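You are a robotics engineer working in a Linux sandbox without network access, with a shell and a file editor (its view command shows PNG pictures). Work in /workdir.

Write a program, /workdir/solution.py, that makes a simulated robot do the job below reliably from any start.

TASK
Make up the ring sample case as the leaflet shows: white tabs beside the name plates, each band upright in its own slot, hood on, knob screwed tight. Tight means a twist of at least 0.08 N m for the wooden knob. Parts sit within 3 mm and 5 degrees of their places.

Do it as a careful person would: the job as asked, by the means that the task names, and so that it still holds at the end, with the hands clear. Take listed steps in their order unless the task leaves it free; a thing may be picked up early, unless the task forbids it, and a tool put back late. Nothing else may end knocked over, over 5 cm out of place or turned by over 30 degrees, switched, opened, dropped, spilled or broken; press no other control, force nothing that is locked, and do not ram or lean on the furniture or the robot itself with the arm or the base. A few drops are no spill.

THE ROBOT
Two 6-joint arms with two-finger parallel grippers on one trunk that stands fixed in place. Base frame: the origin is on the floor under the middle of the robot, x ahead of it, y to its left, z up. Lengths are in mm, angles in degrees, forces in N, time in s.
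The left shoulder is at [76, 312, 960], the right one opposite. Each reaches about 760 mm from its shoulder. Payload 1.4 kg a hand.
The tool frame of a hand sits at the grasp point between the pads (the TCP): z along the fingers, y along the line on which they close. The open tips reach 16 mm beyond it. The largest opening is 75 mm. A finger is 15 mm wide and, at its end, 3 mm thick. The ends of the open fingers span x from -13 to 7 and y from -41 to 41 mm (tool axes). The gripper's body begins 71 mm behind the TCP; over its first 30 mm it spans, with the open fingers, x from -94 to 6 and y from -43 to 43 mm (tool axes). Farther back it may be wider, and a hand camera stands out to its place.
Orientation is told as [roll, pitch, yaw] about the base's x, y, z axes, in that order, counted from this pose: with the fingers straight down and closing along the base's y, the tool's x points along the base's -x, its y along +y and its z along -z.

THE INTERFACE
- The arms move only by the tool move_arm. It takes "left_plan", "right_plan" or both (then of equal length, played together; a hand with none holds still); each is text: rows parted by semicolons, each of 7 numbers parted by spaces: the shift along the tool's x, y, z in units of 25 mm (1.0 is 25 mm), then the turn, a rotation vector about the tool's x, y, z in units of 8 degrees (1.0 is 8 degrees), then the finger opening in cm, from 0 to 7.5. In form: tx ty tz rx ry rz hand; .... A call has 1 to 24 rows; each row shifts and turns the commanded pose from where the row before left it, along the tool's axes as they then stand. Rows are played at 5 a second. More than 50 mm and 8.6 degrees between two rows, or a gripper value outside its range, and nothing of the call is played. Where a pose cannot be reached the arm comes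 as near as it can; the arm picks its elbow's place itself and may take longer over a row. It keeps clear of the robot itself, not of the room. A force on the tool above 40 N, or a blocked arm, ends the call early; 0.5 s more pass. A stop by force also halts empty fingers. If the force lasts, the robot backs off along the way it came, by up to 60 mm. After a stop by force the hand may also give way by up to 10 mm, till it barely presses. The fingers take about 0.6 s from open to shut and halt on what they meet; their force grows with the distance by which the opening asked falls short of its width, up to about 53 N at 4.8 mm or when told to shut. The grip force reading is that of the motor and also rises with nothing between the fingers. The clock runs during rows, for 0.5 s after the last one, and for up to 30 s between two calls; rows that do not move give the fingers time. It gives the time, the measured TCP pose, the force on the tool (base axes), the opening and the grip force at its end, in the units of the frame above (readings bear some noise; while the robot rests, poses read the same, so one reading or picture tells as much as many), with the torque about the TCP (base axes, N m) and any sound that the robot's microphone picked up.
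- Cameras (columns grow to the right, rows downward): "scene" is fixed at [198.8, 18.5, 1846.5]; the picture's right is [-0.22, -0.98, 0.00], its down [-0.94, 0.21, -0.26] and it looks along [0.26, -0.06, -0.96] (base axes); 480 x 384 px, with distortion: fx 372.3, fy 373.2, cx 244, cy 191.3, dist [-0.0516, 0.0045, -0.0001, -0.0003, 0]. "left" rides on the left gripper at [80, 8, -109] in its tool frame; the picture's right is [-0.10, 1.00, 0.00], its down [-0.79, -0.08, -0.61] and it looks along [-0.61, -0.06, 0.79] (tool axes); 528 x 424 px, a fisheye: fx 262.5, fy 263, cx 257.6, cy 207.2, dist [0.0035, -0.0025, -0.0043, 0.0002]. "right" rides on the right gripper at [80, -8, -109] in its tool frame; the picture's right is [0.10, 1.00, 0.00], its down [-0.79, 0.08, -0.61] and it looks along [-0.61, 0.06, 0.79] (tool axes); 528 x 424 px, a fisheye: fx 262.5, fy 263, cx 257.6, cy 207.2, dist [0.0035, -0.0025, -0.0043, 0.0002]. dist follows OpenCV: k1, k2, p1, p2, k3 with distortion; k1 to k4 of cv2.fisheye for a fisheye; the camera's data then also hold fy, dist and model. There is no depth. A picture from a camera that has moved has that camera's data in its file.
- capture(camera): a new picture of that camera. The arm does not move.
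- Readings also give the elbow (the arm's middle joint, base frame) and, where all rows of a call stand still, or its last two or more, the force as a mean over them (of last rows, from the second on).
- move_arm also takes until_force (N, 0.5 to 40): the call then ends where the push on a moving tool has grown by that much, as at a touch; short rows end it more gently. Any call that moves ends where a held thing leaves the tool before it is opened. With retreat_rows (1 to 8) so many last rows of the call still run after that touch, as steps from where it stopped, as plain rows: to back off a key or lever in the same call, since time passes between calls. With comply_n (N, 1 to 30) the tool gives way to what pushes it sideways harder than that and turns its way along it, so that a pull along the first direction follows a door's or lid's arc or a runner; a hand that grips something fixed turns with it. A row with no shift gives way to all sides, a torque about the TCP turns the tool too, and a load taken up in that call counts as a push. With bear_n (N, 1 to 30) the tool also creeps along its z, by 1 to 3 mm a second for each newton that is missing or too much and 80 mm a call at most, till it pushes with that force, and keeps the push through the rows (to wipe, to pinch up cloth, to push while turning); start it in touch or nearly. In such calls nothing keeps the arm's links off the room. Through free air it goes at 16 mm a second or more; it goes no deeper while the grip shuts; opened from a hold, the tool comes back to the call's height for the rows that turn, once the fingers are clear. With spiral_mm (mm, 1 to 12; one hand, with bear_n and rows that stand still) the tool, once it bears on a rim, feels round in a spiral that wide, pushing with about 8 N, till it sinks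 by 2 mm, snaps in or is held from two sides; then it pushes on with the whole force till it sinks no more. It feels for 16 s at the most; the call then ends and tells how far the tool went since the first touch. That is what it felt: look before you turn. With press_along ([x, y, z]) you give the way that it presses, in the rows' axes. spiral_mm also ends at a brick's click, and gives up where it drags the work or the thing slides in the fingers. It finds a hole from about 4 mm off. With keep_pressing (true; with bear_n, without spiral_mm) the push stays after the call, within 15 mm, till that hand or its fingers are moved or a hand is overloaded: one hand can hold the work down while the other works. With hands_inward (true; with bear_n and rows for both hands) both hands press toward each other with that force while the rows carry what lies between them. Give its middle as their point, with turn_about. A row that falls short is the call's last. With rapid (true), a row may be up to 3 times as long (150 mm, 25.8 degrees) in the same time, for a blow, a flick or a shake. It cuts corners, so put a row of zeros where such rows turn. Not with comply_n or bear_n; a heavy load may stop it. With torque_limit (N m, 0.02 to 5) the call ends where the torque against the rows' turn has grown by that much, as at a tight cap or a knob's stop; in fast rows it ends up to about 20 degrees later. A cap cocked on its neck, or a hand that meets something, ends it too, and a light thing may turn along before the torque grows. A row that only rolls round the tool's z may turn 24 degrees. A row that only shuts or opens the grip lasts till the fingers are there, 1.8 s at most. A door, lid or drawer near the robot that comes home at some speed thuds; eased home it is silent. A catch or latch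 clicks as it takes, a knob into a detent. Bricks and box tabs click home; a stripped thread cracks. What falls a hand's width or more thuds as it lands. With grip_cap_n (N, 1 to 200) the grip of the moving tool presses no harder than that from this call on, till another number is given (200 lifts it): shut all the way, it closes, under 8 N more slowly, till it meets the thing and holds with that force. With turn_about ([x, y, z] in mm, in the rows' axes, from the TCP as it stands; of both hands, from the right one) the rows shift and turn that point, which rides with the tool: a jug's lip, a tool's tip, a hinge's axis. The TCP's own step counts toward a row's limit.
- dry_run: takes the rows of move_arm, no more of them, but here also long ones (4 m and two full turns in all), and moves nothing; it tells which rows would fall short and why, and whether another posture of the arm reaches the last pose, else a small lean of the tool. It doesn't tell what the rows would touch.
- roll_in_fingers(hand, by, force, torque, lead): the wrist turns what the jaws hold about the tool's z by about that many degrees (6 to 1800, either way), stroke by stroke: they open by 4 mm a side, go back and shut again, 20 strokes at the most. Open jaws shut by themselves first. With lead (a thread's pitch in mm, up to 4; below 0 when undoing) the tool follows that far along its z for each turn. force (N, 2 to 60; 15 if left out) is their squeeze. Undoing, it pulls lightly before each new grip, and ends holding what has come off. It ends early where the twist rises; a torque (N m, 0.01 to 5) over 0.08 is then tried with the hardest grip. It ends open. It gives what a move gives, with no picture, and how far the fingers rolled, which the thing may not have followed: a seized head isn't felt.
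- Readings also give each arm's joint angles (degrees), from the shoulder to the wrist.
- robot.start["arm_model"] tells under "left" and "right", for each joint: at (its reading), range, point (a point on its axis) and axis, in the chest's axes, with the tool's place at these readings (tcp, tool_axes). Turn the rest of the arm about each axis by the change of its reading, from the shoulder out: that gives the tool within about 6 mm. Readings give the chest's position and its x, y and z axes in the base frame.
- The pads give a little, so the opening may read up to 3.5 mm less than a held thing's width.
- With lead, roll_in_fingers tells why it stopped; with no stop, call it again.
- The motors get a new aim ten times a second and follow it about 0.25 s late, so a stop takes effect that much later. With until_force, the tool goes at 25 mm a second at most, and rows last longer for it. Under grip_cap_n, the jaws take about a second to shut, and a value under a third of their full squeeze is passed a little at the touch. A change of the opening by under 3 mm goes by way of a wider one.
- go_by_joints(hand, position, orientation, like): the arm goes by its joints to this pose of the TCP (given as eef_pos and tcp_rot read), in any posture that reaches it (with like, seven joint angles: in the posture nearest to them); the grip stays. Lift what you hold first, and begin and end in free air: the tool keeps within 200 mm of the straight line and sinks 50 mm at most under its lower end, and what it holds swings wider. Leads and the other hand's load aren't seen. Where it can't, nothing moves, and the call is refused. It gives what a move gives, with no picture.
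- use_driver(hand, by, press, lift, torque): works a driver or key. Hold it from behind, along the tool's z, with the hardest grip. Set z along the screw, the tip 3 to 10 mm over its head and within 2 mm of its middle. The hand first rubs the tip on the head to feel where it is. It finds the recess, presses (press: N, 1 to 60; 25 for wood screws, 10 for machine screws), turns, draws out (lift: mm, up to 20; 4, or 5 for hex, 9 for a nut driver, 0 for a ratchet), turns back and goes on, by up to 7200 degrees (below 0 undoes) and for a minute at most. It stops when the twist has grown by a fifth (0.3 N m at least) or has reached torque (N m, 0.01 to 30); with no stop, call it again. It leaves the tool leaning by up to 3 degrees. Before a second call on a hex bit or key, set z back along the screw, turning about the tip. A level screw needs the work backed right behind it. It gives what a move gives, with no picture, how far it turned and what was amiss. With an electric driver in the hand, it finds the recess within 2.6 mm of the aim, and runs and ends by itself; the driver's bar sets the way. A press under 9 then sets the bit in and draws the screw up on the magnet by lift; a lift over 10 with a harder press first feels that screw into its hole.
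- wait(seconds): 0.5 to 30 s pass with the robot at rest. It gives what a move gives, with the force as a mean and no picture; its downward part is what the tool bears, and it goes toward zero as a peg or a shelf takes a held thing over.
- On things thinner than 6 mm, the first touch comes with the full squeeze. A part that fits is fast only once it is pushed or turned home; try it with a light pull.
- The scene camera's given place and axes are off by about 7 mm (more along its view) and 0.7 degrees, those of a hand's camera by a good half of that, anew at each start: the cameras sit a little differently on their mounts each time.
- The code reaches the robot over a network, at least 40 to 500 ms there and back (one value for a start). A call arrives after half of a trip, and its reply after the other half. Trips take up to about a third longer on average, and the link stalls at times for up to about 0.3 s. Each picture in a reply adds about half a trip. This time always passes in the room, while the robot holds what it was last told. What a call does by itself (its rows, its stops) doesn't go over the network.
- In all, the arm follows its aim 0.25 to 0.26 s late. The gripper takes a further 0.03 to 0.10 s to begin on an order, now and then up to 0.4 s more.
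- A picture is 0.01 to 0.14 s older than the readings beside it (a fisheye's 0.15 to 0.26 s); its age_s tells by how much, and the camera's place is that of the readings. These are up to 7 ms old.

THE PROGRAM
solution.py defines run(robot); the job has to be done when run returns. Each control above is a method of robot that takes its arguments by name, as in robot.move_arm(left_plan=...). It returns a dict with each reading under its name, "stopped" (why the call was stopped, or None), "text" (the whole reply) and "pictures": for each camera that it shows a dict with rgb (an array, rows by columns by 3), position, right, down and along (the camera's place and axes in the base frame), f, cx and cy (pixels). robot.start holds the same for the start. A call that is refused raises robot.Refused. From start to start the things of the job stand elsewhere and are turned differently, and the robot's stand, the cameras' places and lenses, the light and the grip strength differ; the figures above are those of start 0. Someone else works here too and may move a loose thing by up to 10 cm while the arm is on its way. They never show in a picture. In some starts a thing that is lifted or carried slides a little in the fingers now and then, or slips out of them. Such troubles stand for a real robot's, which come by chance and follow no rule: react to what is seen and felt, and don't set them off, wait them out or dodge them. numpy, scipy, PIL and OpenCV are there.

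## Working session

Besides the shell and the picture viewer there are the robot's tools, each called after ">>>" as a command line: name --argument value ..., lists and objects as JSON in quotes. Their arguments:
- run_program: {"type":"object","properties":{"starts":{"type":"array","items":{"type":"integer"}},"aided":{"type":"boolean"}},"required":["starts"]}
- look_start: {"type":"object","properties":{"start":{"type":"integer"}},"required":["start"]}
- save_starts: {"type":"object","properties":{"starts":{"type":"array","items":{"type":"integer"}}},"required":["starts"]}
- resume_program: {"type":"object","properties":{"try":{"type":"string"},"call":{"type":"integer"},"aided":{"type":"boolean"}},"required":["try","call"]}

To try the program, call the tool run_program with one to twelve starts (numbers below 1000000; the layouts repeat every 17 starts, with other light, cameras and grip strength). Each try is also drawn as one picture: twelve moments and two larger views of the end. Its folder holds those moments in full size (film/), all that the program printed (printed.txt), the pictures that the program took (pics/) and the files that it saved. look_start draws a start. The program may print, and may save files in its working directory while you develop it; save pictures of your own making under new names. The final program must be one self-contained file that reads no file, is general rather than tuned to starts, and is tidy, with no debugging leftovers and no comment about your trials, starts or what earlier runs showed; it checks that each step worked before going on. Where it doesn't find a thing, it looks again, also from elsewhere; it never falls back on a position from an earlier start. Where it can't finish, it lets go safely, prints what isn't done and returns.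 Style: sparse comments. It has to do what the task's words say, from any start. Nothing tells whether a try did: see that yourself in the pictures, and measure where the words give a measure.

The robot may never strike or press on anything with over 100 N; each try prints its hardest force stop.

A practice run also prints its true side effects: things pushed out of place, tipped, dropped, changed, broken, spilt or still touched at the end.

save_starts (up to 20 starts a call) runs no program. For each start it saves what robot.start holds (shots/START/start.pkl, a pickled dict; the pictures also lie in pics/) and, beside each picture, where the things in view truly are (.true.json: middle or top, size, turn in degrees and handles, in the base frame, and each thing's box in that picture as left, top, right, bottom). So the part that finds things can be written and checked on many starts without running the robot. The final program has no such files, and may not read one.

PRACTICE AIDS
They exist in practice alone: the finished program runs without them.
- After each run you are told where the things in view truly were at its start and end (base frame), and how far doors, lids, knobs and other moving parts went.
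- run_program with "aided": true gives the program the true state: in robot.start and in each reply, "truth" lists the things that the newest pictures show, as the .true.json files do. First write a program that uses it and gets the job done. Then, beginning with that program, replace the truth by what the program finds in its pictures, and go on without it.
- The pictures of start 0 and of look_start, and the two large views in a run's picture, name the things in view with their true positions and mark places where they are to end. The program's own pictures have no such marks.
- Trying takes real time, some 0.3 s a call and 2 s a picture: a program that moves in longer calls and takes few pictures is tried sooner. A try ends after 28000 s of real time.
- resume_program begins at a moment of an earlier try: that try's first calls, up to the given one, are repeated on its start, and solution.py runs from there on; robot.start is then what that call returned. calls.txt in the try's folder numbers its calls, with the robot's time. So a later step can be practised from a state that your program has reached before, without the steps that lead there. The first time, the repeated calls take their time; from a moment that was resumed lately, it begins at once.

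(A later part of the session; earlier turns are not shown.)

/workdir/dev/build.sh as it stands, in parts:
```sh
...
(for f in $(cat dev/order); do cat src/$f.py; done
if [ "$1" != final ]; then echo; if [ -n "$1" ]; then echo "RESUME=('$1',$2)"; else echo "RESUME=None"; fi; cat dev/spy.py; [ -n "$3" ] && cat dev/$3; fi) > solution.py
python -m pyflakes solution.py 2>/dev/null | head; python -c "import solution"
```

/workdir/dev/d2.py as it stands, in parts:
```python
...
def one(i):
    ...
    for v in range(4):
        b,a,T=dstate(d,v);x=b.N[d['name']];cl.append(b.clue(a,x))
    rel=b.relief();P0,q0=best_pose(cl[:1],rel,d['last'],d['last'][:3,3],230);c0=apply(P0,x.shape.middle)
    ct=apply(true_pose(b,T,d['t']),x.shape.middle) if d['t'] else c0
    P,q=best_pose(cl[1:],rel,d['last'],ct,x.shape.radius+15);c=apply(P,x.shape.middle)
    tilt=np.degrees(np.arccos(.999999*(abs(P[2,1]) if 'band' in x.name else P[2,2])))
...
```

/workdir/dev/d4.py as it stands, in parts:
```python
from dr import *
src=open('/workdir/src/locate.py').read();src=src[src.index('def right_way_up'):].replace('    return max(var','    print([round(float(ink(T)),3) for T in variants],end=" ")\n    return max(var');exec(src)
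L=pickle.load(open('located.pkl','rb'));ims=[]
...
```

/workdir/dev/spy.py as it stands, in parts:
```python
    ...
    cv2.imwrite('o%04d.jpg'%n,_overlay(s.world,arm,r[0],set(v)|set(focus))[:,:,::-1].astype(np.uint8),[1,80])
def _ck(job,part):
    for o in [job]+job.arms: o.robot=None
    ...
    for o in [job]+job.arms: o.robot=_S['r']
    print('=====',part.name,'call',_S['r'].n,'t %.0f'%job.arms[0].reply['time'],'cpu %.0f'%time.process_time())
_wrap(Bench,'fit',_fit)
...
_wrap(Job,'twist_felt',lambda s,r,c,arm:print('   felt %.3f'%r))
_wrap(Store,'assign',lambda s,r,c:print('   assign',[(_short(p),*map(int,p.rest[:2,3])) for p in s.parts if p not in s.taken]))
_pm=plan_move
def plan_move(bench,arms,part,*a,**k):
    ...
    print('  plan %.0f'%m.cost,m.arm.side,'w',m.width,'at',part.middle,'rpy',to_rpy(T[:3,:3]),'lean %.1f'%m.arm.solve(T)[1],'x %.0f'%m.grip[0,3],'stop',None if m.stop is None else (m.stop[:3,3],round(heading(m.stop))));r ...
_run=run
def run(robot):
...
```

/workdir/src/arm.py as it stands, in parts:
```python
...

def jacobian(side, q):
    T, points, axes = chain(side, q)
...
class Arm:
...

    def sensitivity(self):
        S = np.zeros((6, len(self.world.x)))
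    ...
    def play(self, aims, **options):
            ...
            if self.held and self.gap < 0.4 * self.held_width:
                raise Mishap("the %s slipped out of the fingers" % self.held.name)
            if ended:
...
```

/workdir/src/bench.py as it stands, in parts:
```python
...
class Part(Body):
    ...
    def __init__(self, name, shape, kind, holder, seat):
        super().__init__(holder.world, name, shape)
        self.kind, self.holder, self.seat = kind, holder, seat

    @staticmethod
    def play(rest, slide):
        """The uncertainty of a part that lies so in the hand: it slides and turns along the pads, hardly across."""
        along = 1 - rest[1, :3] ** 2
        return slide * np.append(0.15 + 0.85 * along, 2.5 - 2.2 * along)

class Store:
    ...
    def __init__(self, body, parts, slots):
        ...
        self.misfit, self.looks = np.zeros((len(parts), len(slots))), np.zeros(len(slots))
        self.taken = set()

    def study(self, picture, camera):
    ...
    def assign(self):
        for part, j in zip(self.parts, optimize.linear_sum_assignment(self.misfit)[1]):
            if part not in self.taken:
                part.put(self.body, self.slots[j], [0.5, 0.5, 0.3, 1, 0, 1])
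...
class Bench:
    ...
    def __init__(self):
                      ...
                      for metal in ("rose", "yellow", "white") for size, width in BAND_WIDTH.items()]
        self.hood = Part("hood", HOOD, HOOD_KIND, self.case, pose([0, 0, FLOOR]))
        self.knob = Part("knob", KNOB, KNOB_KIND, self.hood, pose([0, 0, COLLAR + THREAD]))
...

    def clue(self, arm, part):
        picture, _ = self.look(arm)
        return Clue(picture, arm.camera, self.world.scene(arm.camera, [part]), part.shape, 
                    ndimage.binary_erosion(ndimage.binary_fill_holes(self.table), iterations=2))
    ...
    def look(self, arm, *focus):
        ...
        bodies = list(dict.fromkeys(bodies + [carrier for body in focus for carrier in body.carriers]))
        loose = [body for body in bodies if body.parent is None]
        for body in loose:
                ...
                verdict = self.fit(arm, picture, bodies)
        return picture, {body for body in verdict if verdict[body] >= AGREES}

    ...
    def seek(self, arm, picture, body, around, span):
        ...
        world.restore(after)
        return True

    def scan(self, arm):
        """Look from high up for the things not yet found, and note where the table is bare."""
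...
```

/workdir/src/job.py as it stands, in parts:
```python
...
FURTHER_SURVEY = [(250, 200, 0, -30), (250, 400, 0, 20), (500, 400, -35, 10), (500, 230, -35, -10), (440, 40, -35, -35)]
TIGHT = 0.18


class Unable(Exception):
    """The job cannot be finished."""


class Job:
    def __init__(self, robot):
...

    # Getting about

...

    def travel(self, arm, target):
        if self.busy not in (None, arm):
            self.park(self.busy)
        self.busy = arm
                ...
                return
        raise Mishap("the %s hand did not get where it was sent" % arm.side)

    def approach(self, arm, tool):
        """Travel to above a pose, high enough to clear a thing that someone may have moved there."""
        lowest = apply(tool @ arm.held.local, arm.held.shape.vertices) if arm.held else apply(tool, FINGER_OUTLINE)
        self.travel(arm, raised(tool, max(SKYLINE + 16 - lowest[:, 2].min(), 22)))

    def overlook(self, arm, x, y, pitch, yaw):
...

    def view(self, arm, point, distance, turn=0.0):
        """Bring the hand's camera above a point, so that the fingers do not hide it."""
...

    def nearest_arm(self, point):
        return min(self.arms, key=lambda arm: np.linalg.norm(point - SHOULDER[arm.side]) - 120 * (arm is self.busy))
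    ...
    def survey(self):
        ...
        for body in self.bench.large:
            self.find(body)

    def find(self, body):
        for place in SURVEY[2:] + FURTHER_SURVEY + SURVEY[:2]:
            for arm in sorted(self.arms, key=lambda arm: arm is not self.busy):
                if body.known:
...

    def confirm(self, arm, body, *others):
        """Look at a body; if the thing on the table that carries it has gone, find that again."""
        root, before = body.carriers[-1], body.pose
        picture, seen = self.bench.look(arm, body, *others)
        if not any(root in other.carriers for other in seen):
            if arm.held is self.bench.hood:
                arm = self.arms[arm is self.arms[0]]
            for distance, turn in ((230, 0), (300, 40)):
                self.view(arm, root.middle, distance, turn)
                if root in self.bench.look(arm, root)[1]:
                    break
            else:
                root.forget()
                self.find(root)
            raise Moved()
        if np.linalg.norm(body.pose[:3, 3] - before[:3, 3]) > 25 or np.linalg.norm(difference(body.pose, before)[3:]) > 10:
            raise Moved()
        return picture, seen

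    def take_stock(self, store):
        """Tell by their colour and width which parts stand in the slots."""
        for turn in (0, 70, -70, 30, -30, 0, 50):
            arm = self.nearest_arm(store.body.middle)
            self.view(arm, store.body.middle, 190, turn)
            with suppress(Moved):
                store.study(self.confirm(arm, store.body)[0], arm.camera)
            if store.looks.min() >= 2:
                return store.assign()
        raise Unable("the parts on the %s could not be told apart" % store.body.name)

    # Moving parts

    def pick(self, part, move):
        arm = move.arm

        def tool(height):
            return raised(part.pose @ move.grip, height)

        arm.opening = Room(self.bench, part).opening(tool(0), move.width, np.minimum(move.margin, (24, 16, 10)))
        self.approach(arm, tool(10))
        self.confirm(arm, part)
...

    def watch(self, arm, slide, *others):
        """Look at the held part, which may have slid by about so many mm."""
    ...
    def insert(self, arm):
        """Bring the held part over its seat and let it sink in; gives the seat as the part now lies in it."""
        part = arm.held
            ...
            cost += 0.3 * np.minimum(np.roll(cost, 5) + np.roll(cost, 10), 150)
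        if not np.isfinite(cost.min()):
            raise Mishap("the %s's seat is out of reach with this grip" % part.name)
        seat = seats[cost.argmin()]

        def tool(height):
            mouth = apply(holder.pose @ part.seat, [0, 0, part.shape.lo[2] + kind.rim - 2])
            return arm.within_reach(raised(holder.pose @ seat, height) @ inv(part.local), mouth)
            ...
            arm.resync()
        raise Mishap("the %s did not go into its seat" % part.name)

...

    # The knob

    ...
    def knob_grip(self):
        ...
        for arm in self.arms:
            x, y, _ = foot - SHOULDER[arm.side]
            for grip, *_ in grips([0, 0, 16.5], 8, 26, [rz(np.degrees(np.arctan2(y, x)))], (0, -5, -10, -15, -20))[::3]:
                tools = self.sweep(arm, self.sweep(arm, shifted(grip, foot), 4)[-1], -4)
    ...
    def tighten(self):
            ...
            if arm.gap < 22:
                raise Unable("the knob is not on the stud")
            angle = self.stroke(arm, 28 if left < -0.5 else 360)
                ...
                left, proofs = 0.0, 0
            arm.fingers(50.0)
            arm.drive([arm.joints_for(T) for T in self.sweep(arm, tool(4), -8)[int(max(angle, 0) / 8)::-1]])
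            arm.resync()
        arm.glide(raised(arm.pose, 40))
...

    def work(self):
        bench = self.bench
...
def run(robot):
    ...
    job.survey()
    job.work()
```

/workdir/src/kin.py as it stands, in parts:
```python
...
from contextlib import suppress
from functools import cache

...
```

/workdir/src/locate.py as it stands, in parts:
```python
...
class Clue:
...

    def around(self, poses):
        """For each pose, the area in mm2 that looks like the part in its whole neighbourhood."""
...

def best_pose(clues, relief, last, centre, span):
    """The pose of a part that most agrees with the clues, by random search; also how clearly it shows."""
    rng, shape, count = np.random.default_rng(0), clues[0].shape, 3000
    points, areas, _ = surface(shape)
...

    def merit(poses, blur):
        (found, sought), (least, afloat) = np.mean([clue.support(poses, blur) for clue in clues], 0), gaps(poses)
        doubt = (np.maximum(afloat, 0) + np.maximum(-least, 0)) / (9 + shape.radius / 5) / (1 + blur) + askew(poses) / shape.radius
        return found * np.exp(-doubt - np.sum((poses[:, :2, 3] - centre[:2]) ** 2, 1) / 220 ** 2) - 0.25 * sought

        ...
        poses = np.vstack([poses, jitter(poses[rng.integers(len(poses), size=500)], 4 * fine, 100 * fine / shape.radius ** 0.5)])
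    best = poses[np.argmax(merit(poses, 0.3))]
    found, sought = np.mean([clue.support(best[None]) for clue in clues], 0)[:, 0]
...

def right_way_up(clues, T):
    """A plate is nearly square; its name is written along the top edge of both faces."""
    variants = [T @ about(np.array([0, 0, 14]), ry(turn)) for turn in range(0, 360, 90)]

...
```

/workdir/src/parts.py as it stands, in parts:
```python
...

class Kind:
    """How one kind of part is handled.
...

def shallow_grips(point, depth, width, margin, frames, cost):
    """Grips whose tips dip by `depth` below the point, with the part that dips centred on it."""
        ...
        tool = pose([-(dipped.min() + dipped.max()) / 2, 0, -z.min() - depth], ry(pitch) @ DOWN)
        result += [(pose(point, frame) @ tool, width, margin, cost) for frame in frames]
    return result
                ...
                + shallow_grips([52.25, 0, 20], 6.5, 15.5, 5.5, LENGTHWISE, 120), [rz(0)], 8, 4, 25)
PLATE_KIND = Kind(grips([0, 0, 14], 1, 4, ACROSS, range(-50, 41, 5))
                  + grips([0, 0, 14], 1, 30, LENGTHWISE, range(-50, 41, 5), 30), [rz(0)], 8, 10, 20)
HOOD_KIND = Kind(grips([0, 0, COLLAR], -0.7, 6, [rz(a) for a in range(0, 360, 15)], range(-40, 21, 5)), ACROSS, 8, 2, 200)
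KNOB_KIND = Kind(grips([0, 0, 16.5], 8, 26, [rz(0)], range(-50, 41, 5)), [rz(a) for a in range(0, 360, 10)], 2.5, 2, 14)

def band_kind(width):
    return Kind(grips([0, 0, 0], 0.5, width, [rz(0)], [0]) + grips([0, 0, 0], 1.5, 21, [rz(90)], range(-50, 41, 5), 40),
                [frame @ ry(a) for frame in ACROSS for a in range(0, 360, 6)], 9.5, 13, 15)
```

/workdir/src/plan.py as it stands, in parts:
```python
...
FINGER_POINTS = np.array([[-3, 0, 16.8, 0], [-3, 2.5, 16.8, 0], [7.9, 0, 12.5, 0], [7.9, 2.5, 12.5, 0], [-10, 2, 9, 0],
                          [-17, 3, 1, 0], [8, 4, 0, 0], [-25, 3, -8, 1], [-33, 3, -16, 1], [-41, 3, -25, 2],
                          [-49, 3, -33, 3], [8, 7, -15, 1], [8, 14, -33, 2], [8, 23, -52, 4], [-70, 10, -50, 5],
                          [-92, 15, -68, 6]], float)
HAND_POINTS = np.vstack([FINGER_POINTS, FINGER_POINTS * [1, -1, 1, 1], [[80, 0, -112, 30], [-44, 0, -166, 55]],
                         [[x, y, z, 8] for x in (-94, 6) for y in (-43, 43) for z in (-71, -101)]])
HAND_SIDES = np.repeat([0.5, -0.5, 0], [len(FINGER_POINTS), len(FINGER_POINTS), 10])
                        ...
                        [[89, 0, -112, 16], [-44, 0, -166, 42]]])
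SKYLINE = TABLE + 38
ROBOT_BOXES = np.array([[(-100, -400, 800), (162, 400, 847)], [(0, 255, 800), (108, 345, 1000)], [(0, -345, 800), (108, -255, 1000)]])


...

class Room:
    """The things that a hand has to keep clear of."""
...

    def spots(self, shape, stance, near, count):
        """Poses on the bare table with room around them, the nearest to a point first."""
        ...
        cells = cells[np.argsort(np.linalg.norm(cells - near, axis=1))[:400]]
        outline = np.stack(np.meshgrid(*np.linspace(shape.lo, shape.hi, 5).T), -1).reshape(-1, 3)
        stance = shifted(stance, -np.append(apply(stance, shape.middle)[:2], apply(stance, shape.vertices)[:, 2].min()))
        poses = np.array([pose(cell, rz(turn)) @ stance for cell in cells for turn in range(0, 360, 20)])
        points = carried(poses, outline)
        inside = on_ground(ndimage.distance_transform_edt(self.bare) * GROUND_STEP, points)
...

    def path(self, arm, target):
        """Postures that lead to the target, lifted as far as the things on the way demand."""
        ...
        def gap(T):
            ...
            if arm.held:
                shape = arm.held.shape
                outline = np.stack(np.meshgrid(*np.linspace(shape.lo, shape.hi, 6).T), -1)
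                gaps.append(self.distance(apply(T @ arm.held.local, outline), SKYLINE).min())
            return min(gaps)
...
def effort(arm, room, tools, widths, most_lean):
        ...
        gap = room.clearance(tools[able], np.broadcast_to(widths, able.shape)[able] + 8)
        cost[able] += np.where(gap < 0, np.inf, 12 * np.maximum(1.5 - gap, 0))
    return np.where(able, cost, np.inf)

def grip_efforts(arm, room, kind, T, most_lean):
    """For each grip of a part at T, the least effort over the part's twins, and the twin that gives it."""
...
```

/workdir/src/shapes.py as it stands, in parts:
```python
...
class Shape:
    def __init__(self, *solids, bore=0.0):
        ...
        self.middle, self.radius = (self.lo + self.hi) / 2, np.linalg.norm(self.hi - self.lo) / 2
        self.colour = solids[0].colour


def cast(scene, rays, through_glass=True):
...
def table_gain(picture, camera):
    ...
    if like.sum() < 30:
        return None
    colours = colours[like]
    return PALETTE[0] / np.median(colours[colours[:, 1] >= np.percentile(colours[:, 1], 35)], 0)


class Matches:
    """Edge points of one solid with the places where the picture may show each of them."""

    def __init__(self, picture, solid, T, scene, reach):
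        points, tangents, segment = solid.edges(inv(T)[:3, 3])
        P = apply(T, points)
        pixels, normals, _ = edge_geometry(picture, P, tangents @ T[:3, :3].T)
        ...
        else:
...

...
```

View /workdir/dev/a.png

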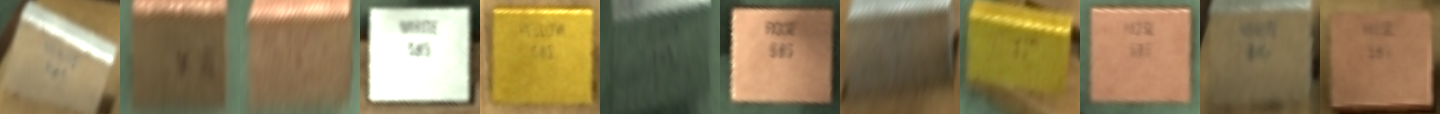

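```bash
cd /workdir/dev && python - <<'E'
from ed import *
sub('src/kin.py','from functools import cache','from functools import cache, cached_property')
# ---- parts
cut('src/parts.py','class Kind','def shallow_grips','''Grip = namedtuple("Grip", "tool width margin cost edgewise")


class Kind:
    """How one kind of part is handled.

    twins: the turns that leave the part as it is; rim: how deep it enters its seat; lean: the tilt that it
    bears on the way in; force: the squeeze.
    """

    def __init__(self, grips, twins, rim, lean, force):
        self.grips, self.twins = grips, np.array([pose(R=R) for R in twins])
        self.tools, self.widths, _, self.costs, self.edgewise = (np.array(column) for column in zip(*grips))
        self.rim, self.lean, self.force = rim, lean, force


def grips(point, beyond, width, frames, pitches, cost=0.0):
    """Grips whose tips pass the point by about `beyond`, closing along the y of one of the frames."""
    return [Grip(pose(point, frame @ ry(pitch) @ DOWN) @ pose([-0.5, 0, beyond - short - TIP]), width, 24, cost + short, False)
            for frame in frames for pitch in pitches for short in (0, 2, 4)]


def edgewise_grips(point, width, pitches, cost):
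    """Grips from edge to edge with a corner of the fingertips; they also take a part that lies flat."""
    return [Grip(pose(point, rz(90) @ ry(pitch) @ DOWN) @ pose(corner), width, 20, cost, True)
            for corner in ([3.2, 0, -14.2], [-5.2, 0, -11]) for pitch in pitches]


''')
sub('src/parts.py','[(pose(point, frame) @ tool, width, margin, cost) for','[Grip(pose(point, frame) @ tool, width, margin, cost, False) for')
cut('src/parts.py','PLATE_KIND =','HOOD_KIND','''PLATE_KIND = Kind(grips([0, 0, 14], 1, 4, [rz(0)], range(-50, 41, 5)) + edgewise_grips([0, 0, 15], 30, range(-180, 180, 10), 20),
                  ACROSS, 8, 10, 20)
''')
sub('src/parts.py','grips([0, 0, 16.5], 8, 26, [rz(0)], range(-50, 41, 5))','grips([0, 0, 16.5], 8, 26, [rz(0)], range(-180, 180, 5))')
sub('src/parts.py','grips([0, 0, 0], 1.5, 21, [rz(90)], range(-50, 41, 5), 40)','edgewise_grips([0, 0, 0], 21, range(-90, 90, 10), 90)')
# ---- world
sub('src/world.py','''        self.parent = self.rest = None
        world''','''        self.parent = self.rest = self.last = None
        world''')
sub('src/world.py','''    def forget(self):
''','''    def forget(self):
        self.last = self.pose if self.known else self.last
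''')
sub('src/world.py','''    def save(self):''','''    def tie(self, arm, body):
        """Let a body that was placed by an arm's pictures share that arm's errors."""
        A = np.eye(len(self.x))
        A[body.block] += np.linalg.solve(adjoint(body.pose), arm.sensitivity())
        self.P = A @ self.P @ A.T

    def save(self):''')
sub('src/arm.py','''                raise Mishap("the %s slipped out of the fingers" % self.held.name)''','''                part, self.held = self.held, None
                part.forget()
                raise Mishap("the %s slipped out of the fingers" % part.name)''')
# ---- locate
sub('src/locate.py','''def best_pose(clues, relief, last, centre, span):
    """The pose of a part that most agrees with the clues, by random search; also how clearly it shows."""
    rng, shape, count = np.random.default_rng(0), clues[0].shape, 3000''','''def best_pose(clues, relief, last, span, seat):
    """Search around a part's last pose; gives the best one, how clearly the part shows there and whether that is its seat."""
    rng, shape, count = np.random.default_rng(0), clues[0].shape, 3000
    centre = apply(last, shape.middle)''')
cut('src/locate.py','    best = poses[np.argmax','\n\ndef right_way_up','''    seated = np.array([shifted(seat, shift) for shift in rng.uniform(-1.2, 1.2, (80, 3))])
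    k = np.argmax(np.append(merit(poses, 0.3), merit(seated, 0.3, True) * (1 + 3.5 / shape.radius)))
    best = np.vstack([poses, seated])[k]
    found, sought = np.mean([clue.support(best[None]) for clue in clues], 0)[:, 0]
    return best, found / (sought + 0.02 * np.linalg.norm(areas, axis=1).sum()), k >= len(poses)
''')
sub('src/locate.py','def merit(poses, blur):','def merit(poses, blur, sure=False):')
sub('src/locate.py','np.exp(-doubt - np.sum','np.exp(-doubt * (not sure) - np.sum')
sub('src/locate.py','''    def around(self''','''    def dismiss(self, points):
        for point in points:
            self.maps[(np.linalg.norm((self.points - point)[:, :2], axis=1) < 25).reshape(self.maps.shape[:2]), 0] = 0

    def around(self''')
# ---- bench
sub('src/bench.py','''        self.kind, self.holder, self.seat = kind, holder, seat
''','''        self.kind, self.holder, self.seat = kind, holder, seat
        self.distrust = np.zeros(len(kind.grips))

    @property
    def goal(self):
        return self.holder.pose @ self.seat
''')
sub('src/bench.py','if body.parent is None]','if body.parent is None and body in self.large]')
sub('src/bench.py','''    def clue(self, arm, part):
        picture, _ = self.look(arm)
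''','''    def clue(self, arm, picture, part):
''')
# ---- plan
cut('src/plan.py','    def spots(self','    def path(self','''    def spots(self, shape, stance, near):
        """Poses on the bare table with room around them, at several places not far from a point."""
        inland = ndimage.distance_transform_edt(self.bare) * GROUND_STEP - 10
        cells = GROUND[inland > 25]
        space = np.minimum(self.distance(cells + 10 * UP, floor=0), on_ground(inland, cells))
        cells = cells[space > 28][np.argsort((np.linalg.norm(cells - near, axis=1) - 3 * np.minimum(space, 50))[space > 28])]
        outline = np.stack(np.meshgrid(*np.linspace(shape.lo, shape.hi, 5).T), -1).reshape(-1, 3)
        stance = shifted(stance, -np.append(apply(stance, shape.middle)[:2], apply(stance, shape.vertices)[:, 2].min()))
        found = []
        while len(cells) and len(found) < 120:
            poses = np.array([pose(cells[0], rz(turn + 7 * len(cells))) @ stance for turn in range(0, 360, 30)])
            points = carried(poses, outline)
            poses = poses[np.minimum(self.distance(points, floor=0), on_ground(inland, points)).min(1) > 14]
            found += list(poses)
            cells = cells[np.linalg.norm(cells - cells[0], axis=1) > 15 + 3 * len(poses)]
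        return found

''')
sub('src/plan.py','np.where(gap < 0, np.inf, 12 *','np.where(gap < -1.6, np.inf, 12 *')
sub('src/plan.py','[[80, 0, -112, 30],','[[84, 0, -114, 23],')
sub('src/plan.py','[[x, y, z, 8] for','[[x, y, z, 5] for')
sub('src/plan.py','[-41, 3, -25, 2],\n                          [-49, 3, -33, 3]','[-41, 3, -25, 1],\n                          [-49, 3, -33, 2]')
cut('src/plan.py','def grip_efforts','','''class Route:
    """The ways to bring a part to its seat: directly, or by stops on the table where it is gripped anew."""

    def __init__(self, bench, arms, part):
        self.arms, self.part, self.kind, self.room = arms, part, part.kind, Room(bench, part)
        self.direct = self.efforts(part.goal, self.kind.lean)[0] + 3 * self.kind.costs + part.distrust

    def efforts(self, T, most_lean, every=1):
        """For each arm and grip, the least effort over the twins of the part at T, and the twin that gives it."""
        twins = self.kind.twins[::every]
        tools = T @ twins @ self.kind.tools[:, None]
        cost = np.array([effort(arm, self.room, tools, self.kind.widths[:, None], most_lean) for arm in self.arms])
        return cost.min(2), twins[cost.argmin(2)]

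    @cached_property
    def stops(self):
        """Places to set the part down, the cost of going on from each, and the cost by way of them for each arm and grip."""
        part = self.part
        stances = [rx(0), rx(90), rx(-90)][:1 if part.shape.radius > 40 or part.pose[2, 2] > 0.9 else 3]
        spots = [T for R in stances for T in self.room.spots(part.shape, pose(R=R), (part.middle + [360, 0, TABLE]) / 2)]
        if not spots:
            raise Unable("there is no room to set the %s down" % part.name)
        stays = np.array([self.efforts(T, 1, 1 + len(self.kind.twins) // 30)[0] for T in spots])
        detour = np.inf
        for _ in range(3):
            onward = (stays + np.minimum(self.direct, detour)).min((1, 2))
            detour = STOP_COST + self.kind.costs + (stays + onward[:, None, None]).min(0)
        return np.array(spots), onward, detour

    def pickup(self):
        """The arm and grip to begin with, and whether they can go straight to the seat."""
        part = self.part
        picks, twins = self.efforts(part.pose, min(self.kind.lean + 3, 9))
        direct = picks + self.direct
        costs = direct if direct.min() < STOP_COST else np.minimum(direct, picks + self.stops[2])
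        for index in np.argsort(costs, axis=None)[:90:3]:
            i, k = np.unravel_index(index, costs.shape)
            grip = self.kind.grips[k]._replace(tool=twins[i, k] @ self.kind.tools[k])
            if np.isfinite(costs[i, k]) and clear_of_robot(self.arms[i], part.pose @ grip.tool):
                return self.arms[i], grip, costs[i, k] == direct[i, k]
        raise Unable("no hand can take the %s to its place" % part.name)

    def stop(self, arm):
        """Where to set down the part that the arm holds."""
        spots, onward, _ = self.stops
        poses = spots[:, None] @ self.kind.twins
        cost = effort(arm, self.room, pose(4 * UP) @ poses @ inv(self.part.local), arm.gap, 2) + onward[:, None]
        if not np.isfinite(cost.min()):
            raise Unable("the %s cannot be set down" % self.part.name)
        return poses[np.unravel_index(cost.argmin(), cost.shape)]
''')
sub('src/plan.py','class Room:','''def clear_of_robot(arm, tool):
    return body_clearance(tool) > 25 or arm.clears_body(tool)


class Room:''')
sub('src/plan.py','SKYLINE = TABLE + 38\n','SKYLINE = TABLE + 38\nSTOP_COST = 140\n')
sub('src/arm.py','''def jacobian''','''class Unable(Exception):
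    """The job cannot be finished."""


def jacobian''')
# ---- job
cut('src/job.py','TIGHT =','    # Getting about','''LOOKOUTS = [(0, 0, 0), (0, 0, 80), (-130, 130, 0), (-130, -130, 0), (120, 130, 0), (120, -130, 0), (0, 330, 0), (0, -330, 0)]
TIGHT = 0.18


class Job:
    def __init__(self, robot):
        self.robot, self.bench = robot, Bench()
        self.arms = [Arm(robot, self.bench.world, side) for side in SHOULDER]
        self.busy, self.direct = None, True
        self.contents = [*self.bench.bars.values(), *self.bench.plates, *self.bench.bands]
        self.todo = [*self.contents, self.bench.hood, self.bench.knob]

''')
sub('src/job.py','''    def travel(self, arm, target):
''','''    def travel(self, arm, target):
        """Go to a pose over whatever lies on the way; tells whether the hand got there."""
''')
sub('src/job.py','''                return
        raise Mishap("the %s hand did not get where it was sent" % arm.side)
''','''                return True
        return False
''')
sub('src/job.py','''        self.travel(arm, raised(tool, max(SKYLINE + 16 - lowest[:, 2].min(), 22)))
''','''        if not self.travel(arm, raised(tool, max(SKYLINE + 16 - lowest[:, 2].min(), 22))):
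            raise Mishap("the %s hand did not get where it was sent" % arm.side)
''')
cut('src/job.py','    def view(self','    def nearest_arm','''    def view(self, arm, point, distance, turn=0.0, slant=8):
        """Bring the hand's camera above a point, so that the fingers do not hide it."""
        offset = pose([0.25 * distance - 80, 0, 110 - distance])
        for lean in range(slant, -30, -6):
            T = arm.within_reach(pose(point, rz(arm.bearing(point) + turn) @ ry(-lean) @ DOWN) @ offset, point)
            if body_clearance(T) > 15:
                break
        arm.opening = arm.opening if arm.held else 75.0
        self.travel(arm, T)

    def face(self, arm, point, distance, T):
        """View a point at a slant, along the y of a pose."""
        self.view(arm, point, distance, (heading(T[:, 1:]) - arm.bearing(point) + 90) % 180 - 90, 34)

''')
sub('src/arm.py','''    def sensitivity(self):''','''    def bearing(self, point):
        x, y, _ = point - SHOULDER[self.side]
        return np.degrees(np.arctan2(y, x))

    def sensitivity(self):''')
sub('src/job.py','''            self.find(body)

''','''            self.find(body)
        for store in self.bench.stores:
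            store.assign()

''')
cut('src/job.py','    def confirm(self','    def take_stock','''    def confirm(self, arm, body, *others):
        """Look at a body; if the thing on the table that carries it has gone, find that again."""
        root, before = body.carriers[-1], body.pose
        picture, seen = self.bench.look(arm, body, *others)
        gone = root in self.bench.large and not any(root in other.carriers for other in seen)
        if gone:
            if arm.held is self.bench.hood:
                arm = self.arms[arm is self.arms[0]]
            for distance, turn in ((230, 0), (300, 60)):
                self.view(arm, root.middle, distance, turn)
                if root in self.bench.look(arm, root)[1]:
                    break
            else:
                root.forget()
                self.recover(root) if isinstance(root, Part) else self.find(root)
        change = difference(body.pose, before)
        if gone or np.linalg.norm(change[:3]) > 25 or np.linalg.norm(change[3:]) > 10:
            raise Mishap("the %s was not where it had been" % root.name)
        return picture, seen

    def examine(self, part, T):
        """Look from three sides for a part near a pose, and take in how it lies; false if it is not there."""
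        bench, point, clues = self.bench, apply(T, part.shape.middle), []
        arm, distance = self.nearest_arm(point), 170 + 0.6 * part.shape.radius
        seat = part.rest if part.parent is part.holder else part.seat
        part.forget()
        for turn in (70, -70, 0):
            if turn or abs(T[2, 1]) > 0.8:
                self.view(arm, point, distance, turn)
            else:
                self.face(arm, point, distance, T)
            clues.append(bench.clue(arm, bench.look(arm)[0], part))
            if len(clues) > 1:
                T, clarity, seated = best_pose(clues, bench.relief(), T, part.shape.radius + 15, part.holder.pose @ seat)
                if clarity < 0.08 * len(clues):
                    return False
        if part in bench.plates:
            T = right_way_up(clues, T)
        if seated and (T[2, 2] > 0.9 or part not in bench.plates):
            part.put(part.holder, seat, IN_SEAT)
        else:
            part.put(None, T, [1, 1, 1, 1.5, 1.5, 1.5])
            bench.world.tie(arm, part)
        return True

    def recover(self, part):
        """Search for a part that has fallen or gone, beginning where it was last."""
        bench, dismissed = self.bench, []
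        for dx, dy, turn in LOOKOUTS:
            near = pose(np.clip(part.last[:3, 3] + [dx, dy, 0], [260, -480, 0], [620, 560, TABLE]), part.last[:3, :3])
            arm = self.nearest_arm(near[:3, 3])
            self.view(arm, near[:3, 3], 290, turn)
            overview = bench.clue(arm, bench.look(arm)[0], part)
            for _ in range(3):
                overview.dismiss(dismissed)
                T, clarity, _ = best_pose([overview], bench.relief(), near, 230, part.goal)
                if clarity < 0.15:
                    break
                if self.examine(part, T):
                    return
                dismissed.append(apply(T, part.shape.middle))
        if part not in bench.large:
            raise Unable("the %s was not found" % part.name)
        self.find(part)

''')
sub('src/job.py','suppress(Moved)','suppress(Mishap)')
cut('src/job.py','    def pick(self','    def watch(self','''    def pick(self, part):
        arm, grip, self.direct = Route(self.bench, self.arms, part).pickup()

        def tool(height):
            return raised(part.pose @ grip.tool, height)

        opening = arm.opening = Room(self.bench, part).opening(tool(0), grip.width, np.minimum(grip.margin, (24, 16, 10)))
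        self.approach(arm, tool(10))
        self.confirm(arm, part)
        arm.glide(tool(18))
        arm.settle(tool(18), [3, 2, 4, 2, 2, 2])
        arm.glide(tool(3))
        self.confirm(arm, part)
        arm.settle(tool(0), [1, 0.6, 0.8, 1, 1, 1])
        if grip.edgewise:
            arm.glide(tool(-1.5), step=1, push=1.0)
        if np.linalg.norm(difference(tool(0), arm.pose)[:3]) < 6:
            arm.fingers(0, grip_cap_n=part.kind.force)
        felt = arm.gap + (1.3 if part.kind.force > 50 else 0.35)
        if abs(felt - grip.width) > 1.25 + 0.04 * grip.width:
            arm.fingers(opening)
            arm.glide(tool(32))
            store = next((store for store in self.bench.stores if store.body is part.parent), None)
            store.felt(part, felt) if store and 1.5 < felt < 10 else part.forget()
            raise Mishap("the fingers felt %.1f mm instead of the %s" % (felt, part.name))
        self.hold(arm, part, grip)
        arm.glide(raised(arm.pose, 30))

    def hold(self, arm, part, grip):
        """The pads square the part to themselves; along them, it stays as it was."""
        miss = inv(arm.pose) @ part.pose @ grip.tool
        tip = np.array([0, 0, TIP])
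        rest = pose((apply(miss, tip) - tip) * [1, 0, 1]) @ about(tip, ry(rotvec(miss[:3, :3])[1])) @ inv(grip.tool)
        part.put(arm, rest, part.play(rest, 1.0))
        arm.held, arm.held_width = part, arm.gap

    def release(self, arm, parent, rest, sigma):
        part, arm.held = arm.held, None
        arm.relax()
        arm.fingers(Room(self.bench, part).opening(arm.pose, arm.gap, (18, 12, 7)))
        part.put(parent, rest, sigma)
        arm.glide(raised(arm.pose, 32))

    def set_down(self, arm):
        """Stand the held part on a free spot of the table."""
        part = arm.held
        stop = Route(self.bench, self.arms, part).stop(arm)

        def tool(height):
            return raised(stop, height) @ inv(part.local)

        self.approach(arm, tool(0))
        self.watch(arm, 1.0)
        if Room(self.bench, part).distance(apply(stop, part.shape.lattice), floor=0).min() < 6:
            raise Mishap("the spot for the %s is no longer free" % part.name)
        arm.glide(tool(7), step=5)
        self.watch(arm, 0.3)
        arm.settle(tool(5), [4, 4, 1.5, 0.7, 0.7, 0.7])
        arm.glide(raised(arm.pose, tool(1.5)[2, 3] - arm.pose[2, 3]), step=1.5)
        self.release(arm, None, shifted(stop, (part.middle - apply(stop, part.shape.middle)) * [1, 1, 0]), planar(2, 2))
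        self.bench.world.tie(arm, part)
        self.confirm(arm, part) if part.shape.radius > 40 else self.examine(part, part.pose)

''')
sub('src/job.py','''        if not np.isfinite(cost.min()):
            raise Mishap("the %s's seat is out of reach with this grip" % part.name)
        seat = seats[cost.argmin()]
''','''        seat = seats[cost.argmin()]
        if not np.isfinite(cost.min()) or not clear_of_robot(arm, holder.pose @ seat @ inv(part.local)):
            return None
''')
sub('src/job.py','''gives the seat as the part now lies in it."""''','''gives the seat as the part lies in it, if it went in."""''')
cut('src/job.py','''        raise Mishap("the %s did not go into its seat"''','    # The knob','''        return None

    def deliver(self, arm):
        part = arm.held
        seat = self.insert(arm) if self.direct else None
        if seat is None:
            part.distrust += 70 * self.direct * (np.abs(part.kind.widths - arm.gap) < 4)
            self.direct = False
            return self.set_down(arm)
        if part is self.bench.knob:
            self.stroke(arm)
        self.release(arm, part.holder, seat, IN_SEAT)

    def shows_seated(self, arm, parts):
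        """Those of the parts whose edges clearly show them in their seats."""
        seen = self.confirm(arm, parts[0].holder, *parts)[1]
        return [part for part in parts if seen.get(part, 0) > 0.42 and np.all(np.abs(difference(part.local, part.rest)) < SEATED)]

    def install(self, part):
        """Take whichever step is next for the part, till it is seen in its seat."""
        for _ in range(30):
            try:
                if not part.known:
                    self.recover(part)
                elif part.parent in self.arms:
                    self.deliver(part.parent)
                elif part.parent is not part.holder:
                    self.pick(part)
                elif self.shows_seated(self.busy, [part]) or self.examine(part, part.pose) and part.parent is part.holder:
                    return self.tighten() if part is self.bench.knob else None
            except Mishap as mishap:
                print("Trying again:", mishap)
        raise Unable("the %s could not be put in its place" % part.name)

    def inspect(self):
        """Before the hood goes on, see that everything is still in its seat."""
        case, doubtful = self.bench.case, list(self.contents)
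        for turn in (0, 90, 45):
            arm = self.nearest_arm(case.middle)
            self.face(arm, case.middle, 190, case.pose @ pose(R=rz(turn)))
            with suppress(Mishap):
                seated = self.shows_seated(arm, doubtful)
                doubtful = [part for part in doubtful if part not in seated]
            if not doubtful:
                break
        for part in doubtful:
            self.install(part)

''')
sub('src/job.py','TIGHT = 0.18','IN_SEAT, SEATED = [1, 1, 1.5, 2, 2, 2], [2, 2, 2.2, 4, 4, 4]\nTIGHT = 0.18')
sub('src/job.py','''            x, y, _ = foot - SHOULDER[arm.side]
''','')
sub('src/job.py','[rz(np.degrees(np.arctan2(y, x)))]','[rz(arm.bearing(foot))]')
sub('src/job.py','''                raise Unable("the knob is not on the stud")''','''                arm.fingers(50.0)
                knob.forget()
                raise Mishap("the knob is not on the stud")''')
cut('src/job.py','    def work(self','','''    # The whole

    def work(self):
        while self.todo:
            for store in self.bench.stores:
                if self.todo[0] in store.parts and not store.looks.any():
                    self.take_stock(store)
            if self.todo[0] is self.bench.hood:
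                self.inspect()
            self.install(self.todo[0])
            self.todo.pop(0)

    def withdraw(self):
        for arm in self.arms:
            with suppress(Mishap, Unable):
                if arm.held:
                    self.set_down(arm)
        if self.busy:
            self.park(self.busy)


def run(robot):
    job = Job(robot)
    try:
        job.survey()
        job.work()
    except Unable as trouble:
        print("Stopped: %s. Not done: %s." % (trouble, ", ".join(part.name for part in job.todo)))
    job.withdraw()
''')
sub('src/bench.py','return picture, {body for body in verdict if verdict[body] >= AGREES}','return picture, {body: agreement for body, agreement in verdict.items() if agreement >= AGREES}')
sub('src/bench.py','''        self.taken = set()
''','')
sub('src/bench.py','if part not in self.taken:','if part.parent is self.body or not self.looks.any():')
sub('src/shapes.py','''        self.colour = solids[0].colour
''','''        self.colour = solids[0].colour
        self.lattice = np.stack(np.meshgrid(*np.linspace(self.lo, self.hi, 6).T), -1).reshape(-1, 3)
''')
sub('src/plan.py','''        outline = np.stack(np.meshgrid(*np.linspace(shape.lo, shape.hi, 5).T), -1).reshape(-1, 3)
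''','');sub('src/plan.py','carried(poses, outline)','carried(poses, shape.lattice)')
sub('src/plan.py','''                shape = arm.held.shape
                outline = np.stack(np.meshgrid(*np.linspace(shape.lo, shape.hi, 6).T), -1)
''','');sub('src/plan.py','arm.held.local, outline)','arm.held.local, arm.held.shape.lattice)')
# ---- spy
cut('dev/spy.py','_pm=plan_move','_run=run','''def _pickup(s,r,c):
    arm,g,direct=r;T=s.part.pose@g.tool
    print('  plan',arm.side,'w',g.width,'direct' if direct else 'DETOUR','at',s.part.middle,'rpy',to_rpy(T[:3,:3]),'lean %.1f'%arm.solve(T)[1],'room %.1f'%s.room.clearance(T,g.width+8),'cpu %.0f'%(time.process_time()-c))
_wrap(Route,'pickup',_pickup,lambda s:time.process_time())
_wrap(Route,'stop',lambda s,r,c,arm:print('  stop',r[:3,3],'up',r[2,:3],'rpy',to_rpy((r@inv(s.part.local))[:3,:3])))
_bp=best_pose
def best_pose(clues,*a):
    r=_bp(clues,*a);print('   pose',len(clues),apply(r[0],clues[0].shape.middle),'up',r[0][2,:3],'clarity %.2f'%r[1],'SEAT'*int(r[2]));return r
_wrap(Job,'recover',None,lambda s,p:_ck(s,p,'  -- recover'))
_wrap(Job,'inspect',None,lambda s:print('===== inspect'))
''')
sub('dev/spy.py','def _ck(job,part):','def _ck(job,part,tag="====="):');sub('dev/spy.py',"print('=====',part.name","print(tag,part.name")
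sub('dev/spy.py',"lambda s,r,c:print('   assign',[(_short(p),*map(int,p.rest[:2,3])) for p in s.parts if p not in s.taken])","lambda s,r,c:s.looks.any() and print('   assign',[(_short(p),*map(int,p.rest[:2,3])) for p in s.parts if p.parent is s.body])")
sub('dev/spy.py',"                job.work()","                job.work();job.withdraw()")
sub('dev/d2.py','b.clue(a,x)','b.clue(a,b.look(a)[0],x)')
sub('dev/d2.py',"P0,q0=best_pose(cl[:1],rel,d['last'],d['last'][:3,3],230)","P0,q0,_=best_pose(cl[:1],rel,d['last'],230,x.goal)")
sub('dev/d2.py',"P,q=best_pose(cl[1:],rel,d['last'],ct,x.shape.radius+15)","P,q,st=best_pose(cl[1:],rel,shifted(P0,ct-c0),x.shape.radius+15,x.goal)")
sub('dev/d2.py',"    C=cl[2]","    if st: s=(s or str(i))+' SEAT'\n    C=cl[2]")
E
cd ..; sh dev/build.sh; cd dev; OMP_NUM_THREADS=1 timeout 570 python d2.py
```

```text
1 wp q.69 e4 q.56 2 1 -3 t0/19 SEAT | 2 rp q.95 e4 q.87 2 -2 -1 t180/90 | 4 SEAT | 8 SEAT | 9 nwb q.59 e69 q.35 0 0 0 t62/112 | 10 h q.52 e0 q.52 0 1 0 t0/None | 13 SEAT | 16 mwb q.56 e161 q.29 1 1 1 t0/180 | 18 k q.76 e0 q.57 -1 0 0 t180/None | 24 SEAT | 26 SEAT | 28 h q.46 e0 q.49 0 0 0 t0/None | 30 wp q.40 e9 q.40 3 1 0 t180/0 | 32 SEAT | 34 SEAT | 36 SEAT | 38 k q.94 e0 q.89 -4 -1 0 t0/None | 40 bb q.88 e5 q.77 2 0 -4 t0/4 SEAT | 47 SEAT | 48 SEAT | 51 h q.53 e0 q.53 -1 1 1 t0/None | 52 h q.39 e0 q.52 1 2 -1 t5/None | 56 nrb q.50 e2 q.56 2 1 0 t90/81 | 57 SEAT | 58 nyb q.30 e1 q.56 1 0 1 t0/180 | 59 mwb q.32 e2 q.32 1 -1 -1 t84/90 | 60 nwb q.38 e1 q.41 0 1 1 t0/180 | 61 h q.51 e0 q.00 129 -155 -13 t0/None | 64 nwb q.30 e154 q.52 1 1 1 t0/180 | 65 h q.31 e0 q.51 -2 -2 6 t2/None | 70 h q.38 e0 q.38 -3 -2 -1 t7/None 7.266969919204712
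```

```bash
cd /workdir; ls; ls dev src; wc -l src/*.py; cat dev/build.sh; ls runs | tail -20
```

```text
dev
pics
runs
shots
solution.py
src
start0
dev:
a.png
an1.py
an2.py
an3.py
an4.py
b.png
build.sh
casefits.pkl
crops.py
d1.py
d2.py
d3.py
d4.py
d8.pkl
data.py
dr.py
e10.py
e11.py
e2.py
e3.py
e4.py
e5.py
e6.py
e7.py
e8.py
e9.py
ed.py
exp_base.py
feas.py
fing.py
fit7.py
fitcase.py
fitgeo.py
fits7.pkl
g1.py
g2.py
g3.py
g4.py
g5.py
k1.py
k2.py
layouts.json
layouts.py
lib.py
lib_old.py
located.pkl
m0.png
m1.png
mk.sh
mm.py
mont.py
mounts.pkl
off.py
order
p1.py
rp.py
s0.png
s1.py
s2.py
s3.py
s4.py
s5.py
spy.py
src_old
src_v2
src_v3
st.py
t1.py
t2.py
t3.py
t4.py
t5.py
t6.py
v1.py
x_all.py
x_data.py
x_drop.py
x_probe.py
xb.py

src:
arm.py
bench.py
cam.py
find.py
grip.py
job.py
kin.py
locate.py
parts.py
plan.py
shapes.py
world.py
   254 src/arm.py
   187 src/bench.py
    91 src/cam.py
    75 src/find.py
    81 src/grip.py
   431 src/job.py
   144 src/kin.py
   178 src/locate.py
    91 src/parts.py
   164 src/plan.py
   200 src/shapes.py
   169 src/world.py
  2065 total
# usage: build.sh [final | try call]
cd /workdir
(for f in $(cat dev/order); do cat src/$f.py; done
if [ "$1" != final ]; then echo; if [ -n "$1" ]; then echo "RESUME=('$1',$2)"; else echo "RESUME=None"; fi; cat dev/spy.py; [ -n "$3" ] && cat dev/$3; fi) > solution.py
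python -m pyflakes solution.py 2>/dev/null | head; python -c "import solution"
020_start51
020_start52
020_start54
020_start57
020_start58
020_start59
020_start60
020_start61
021_start68
021_start69
021_start70
021_start71
021_start72
021_start73
021_start74
021_start75
021_start76
021_start79
021_start80
021_start81
```

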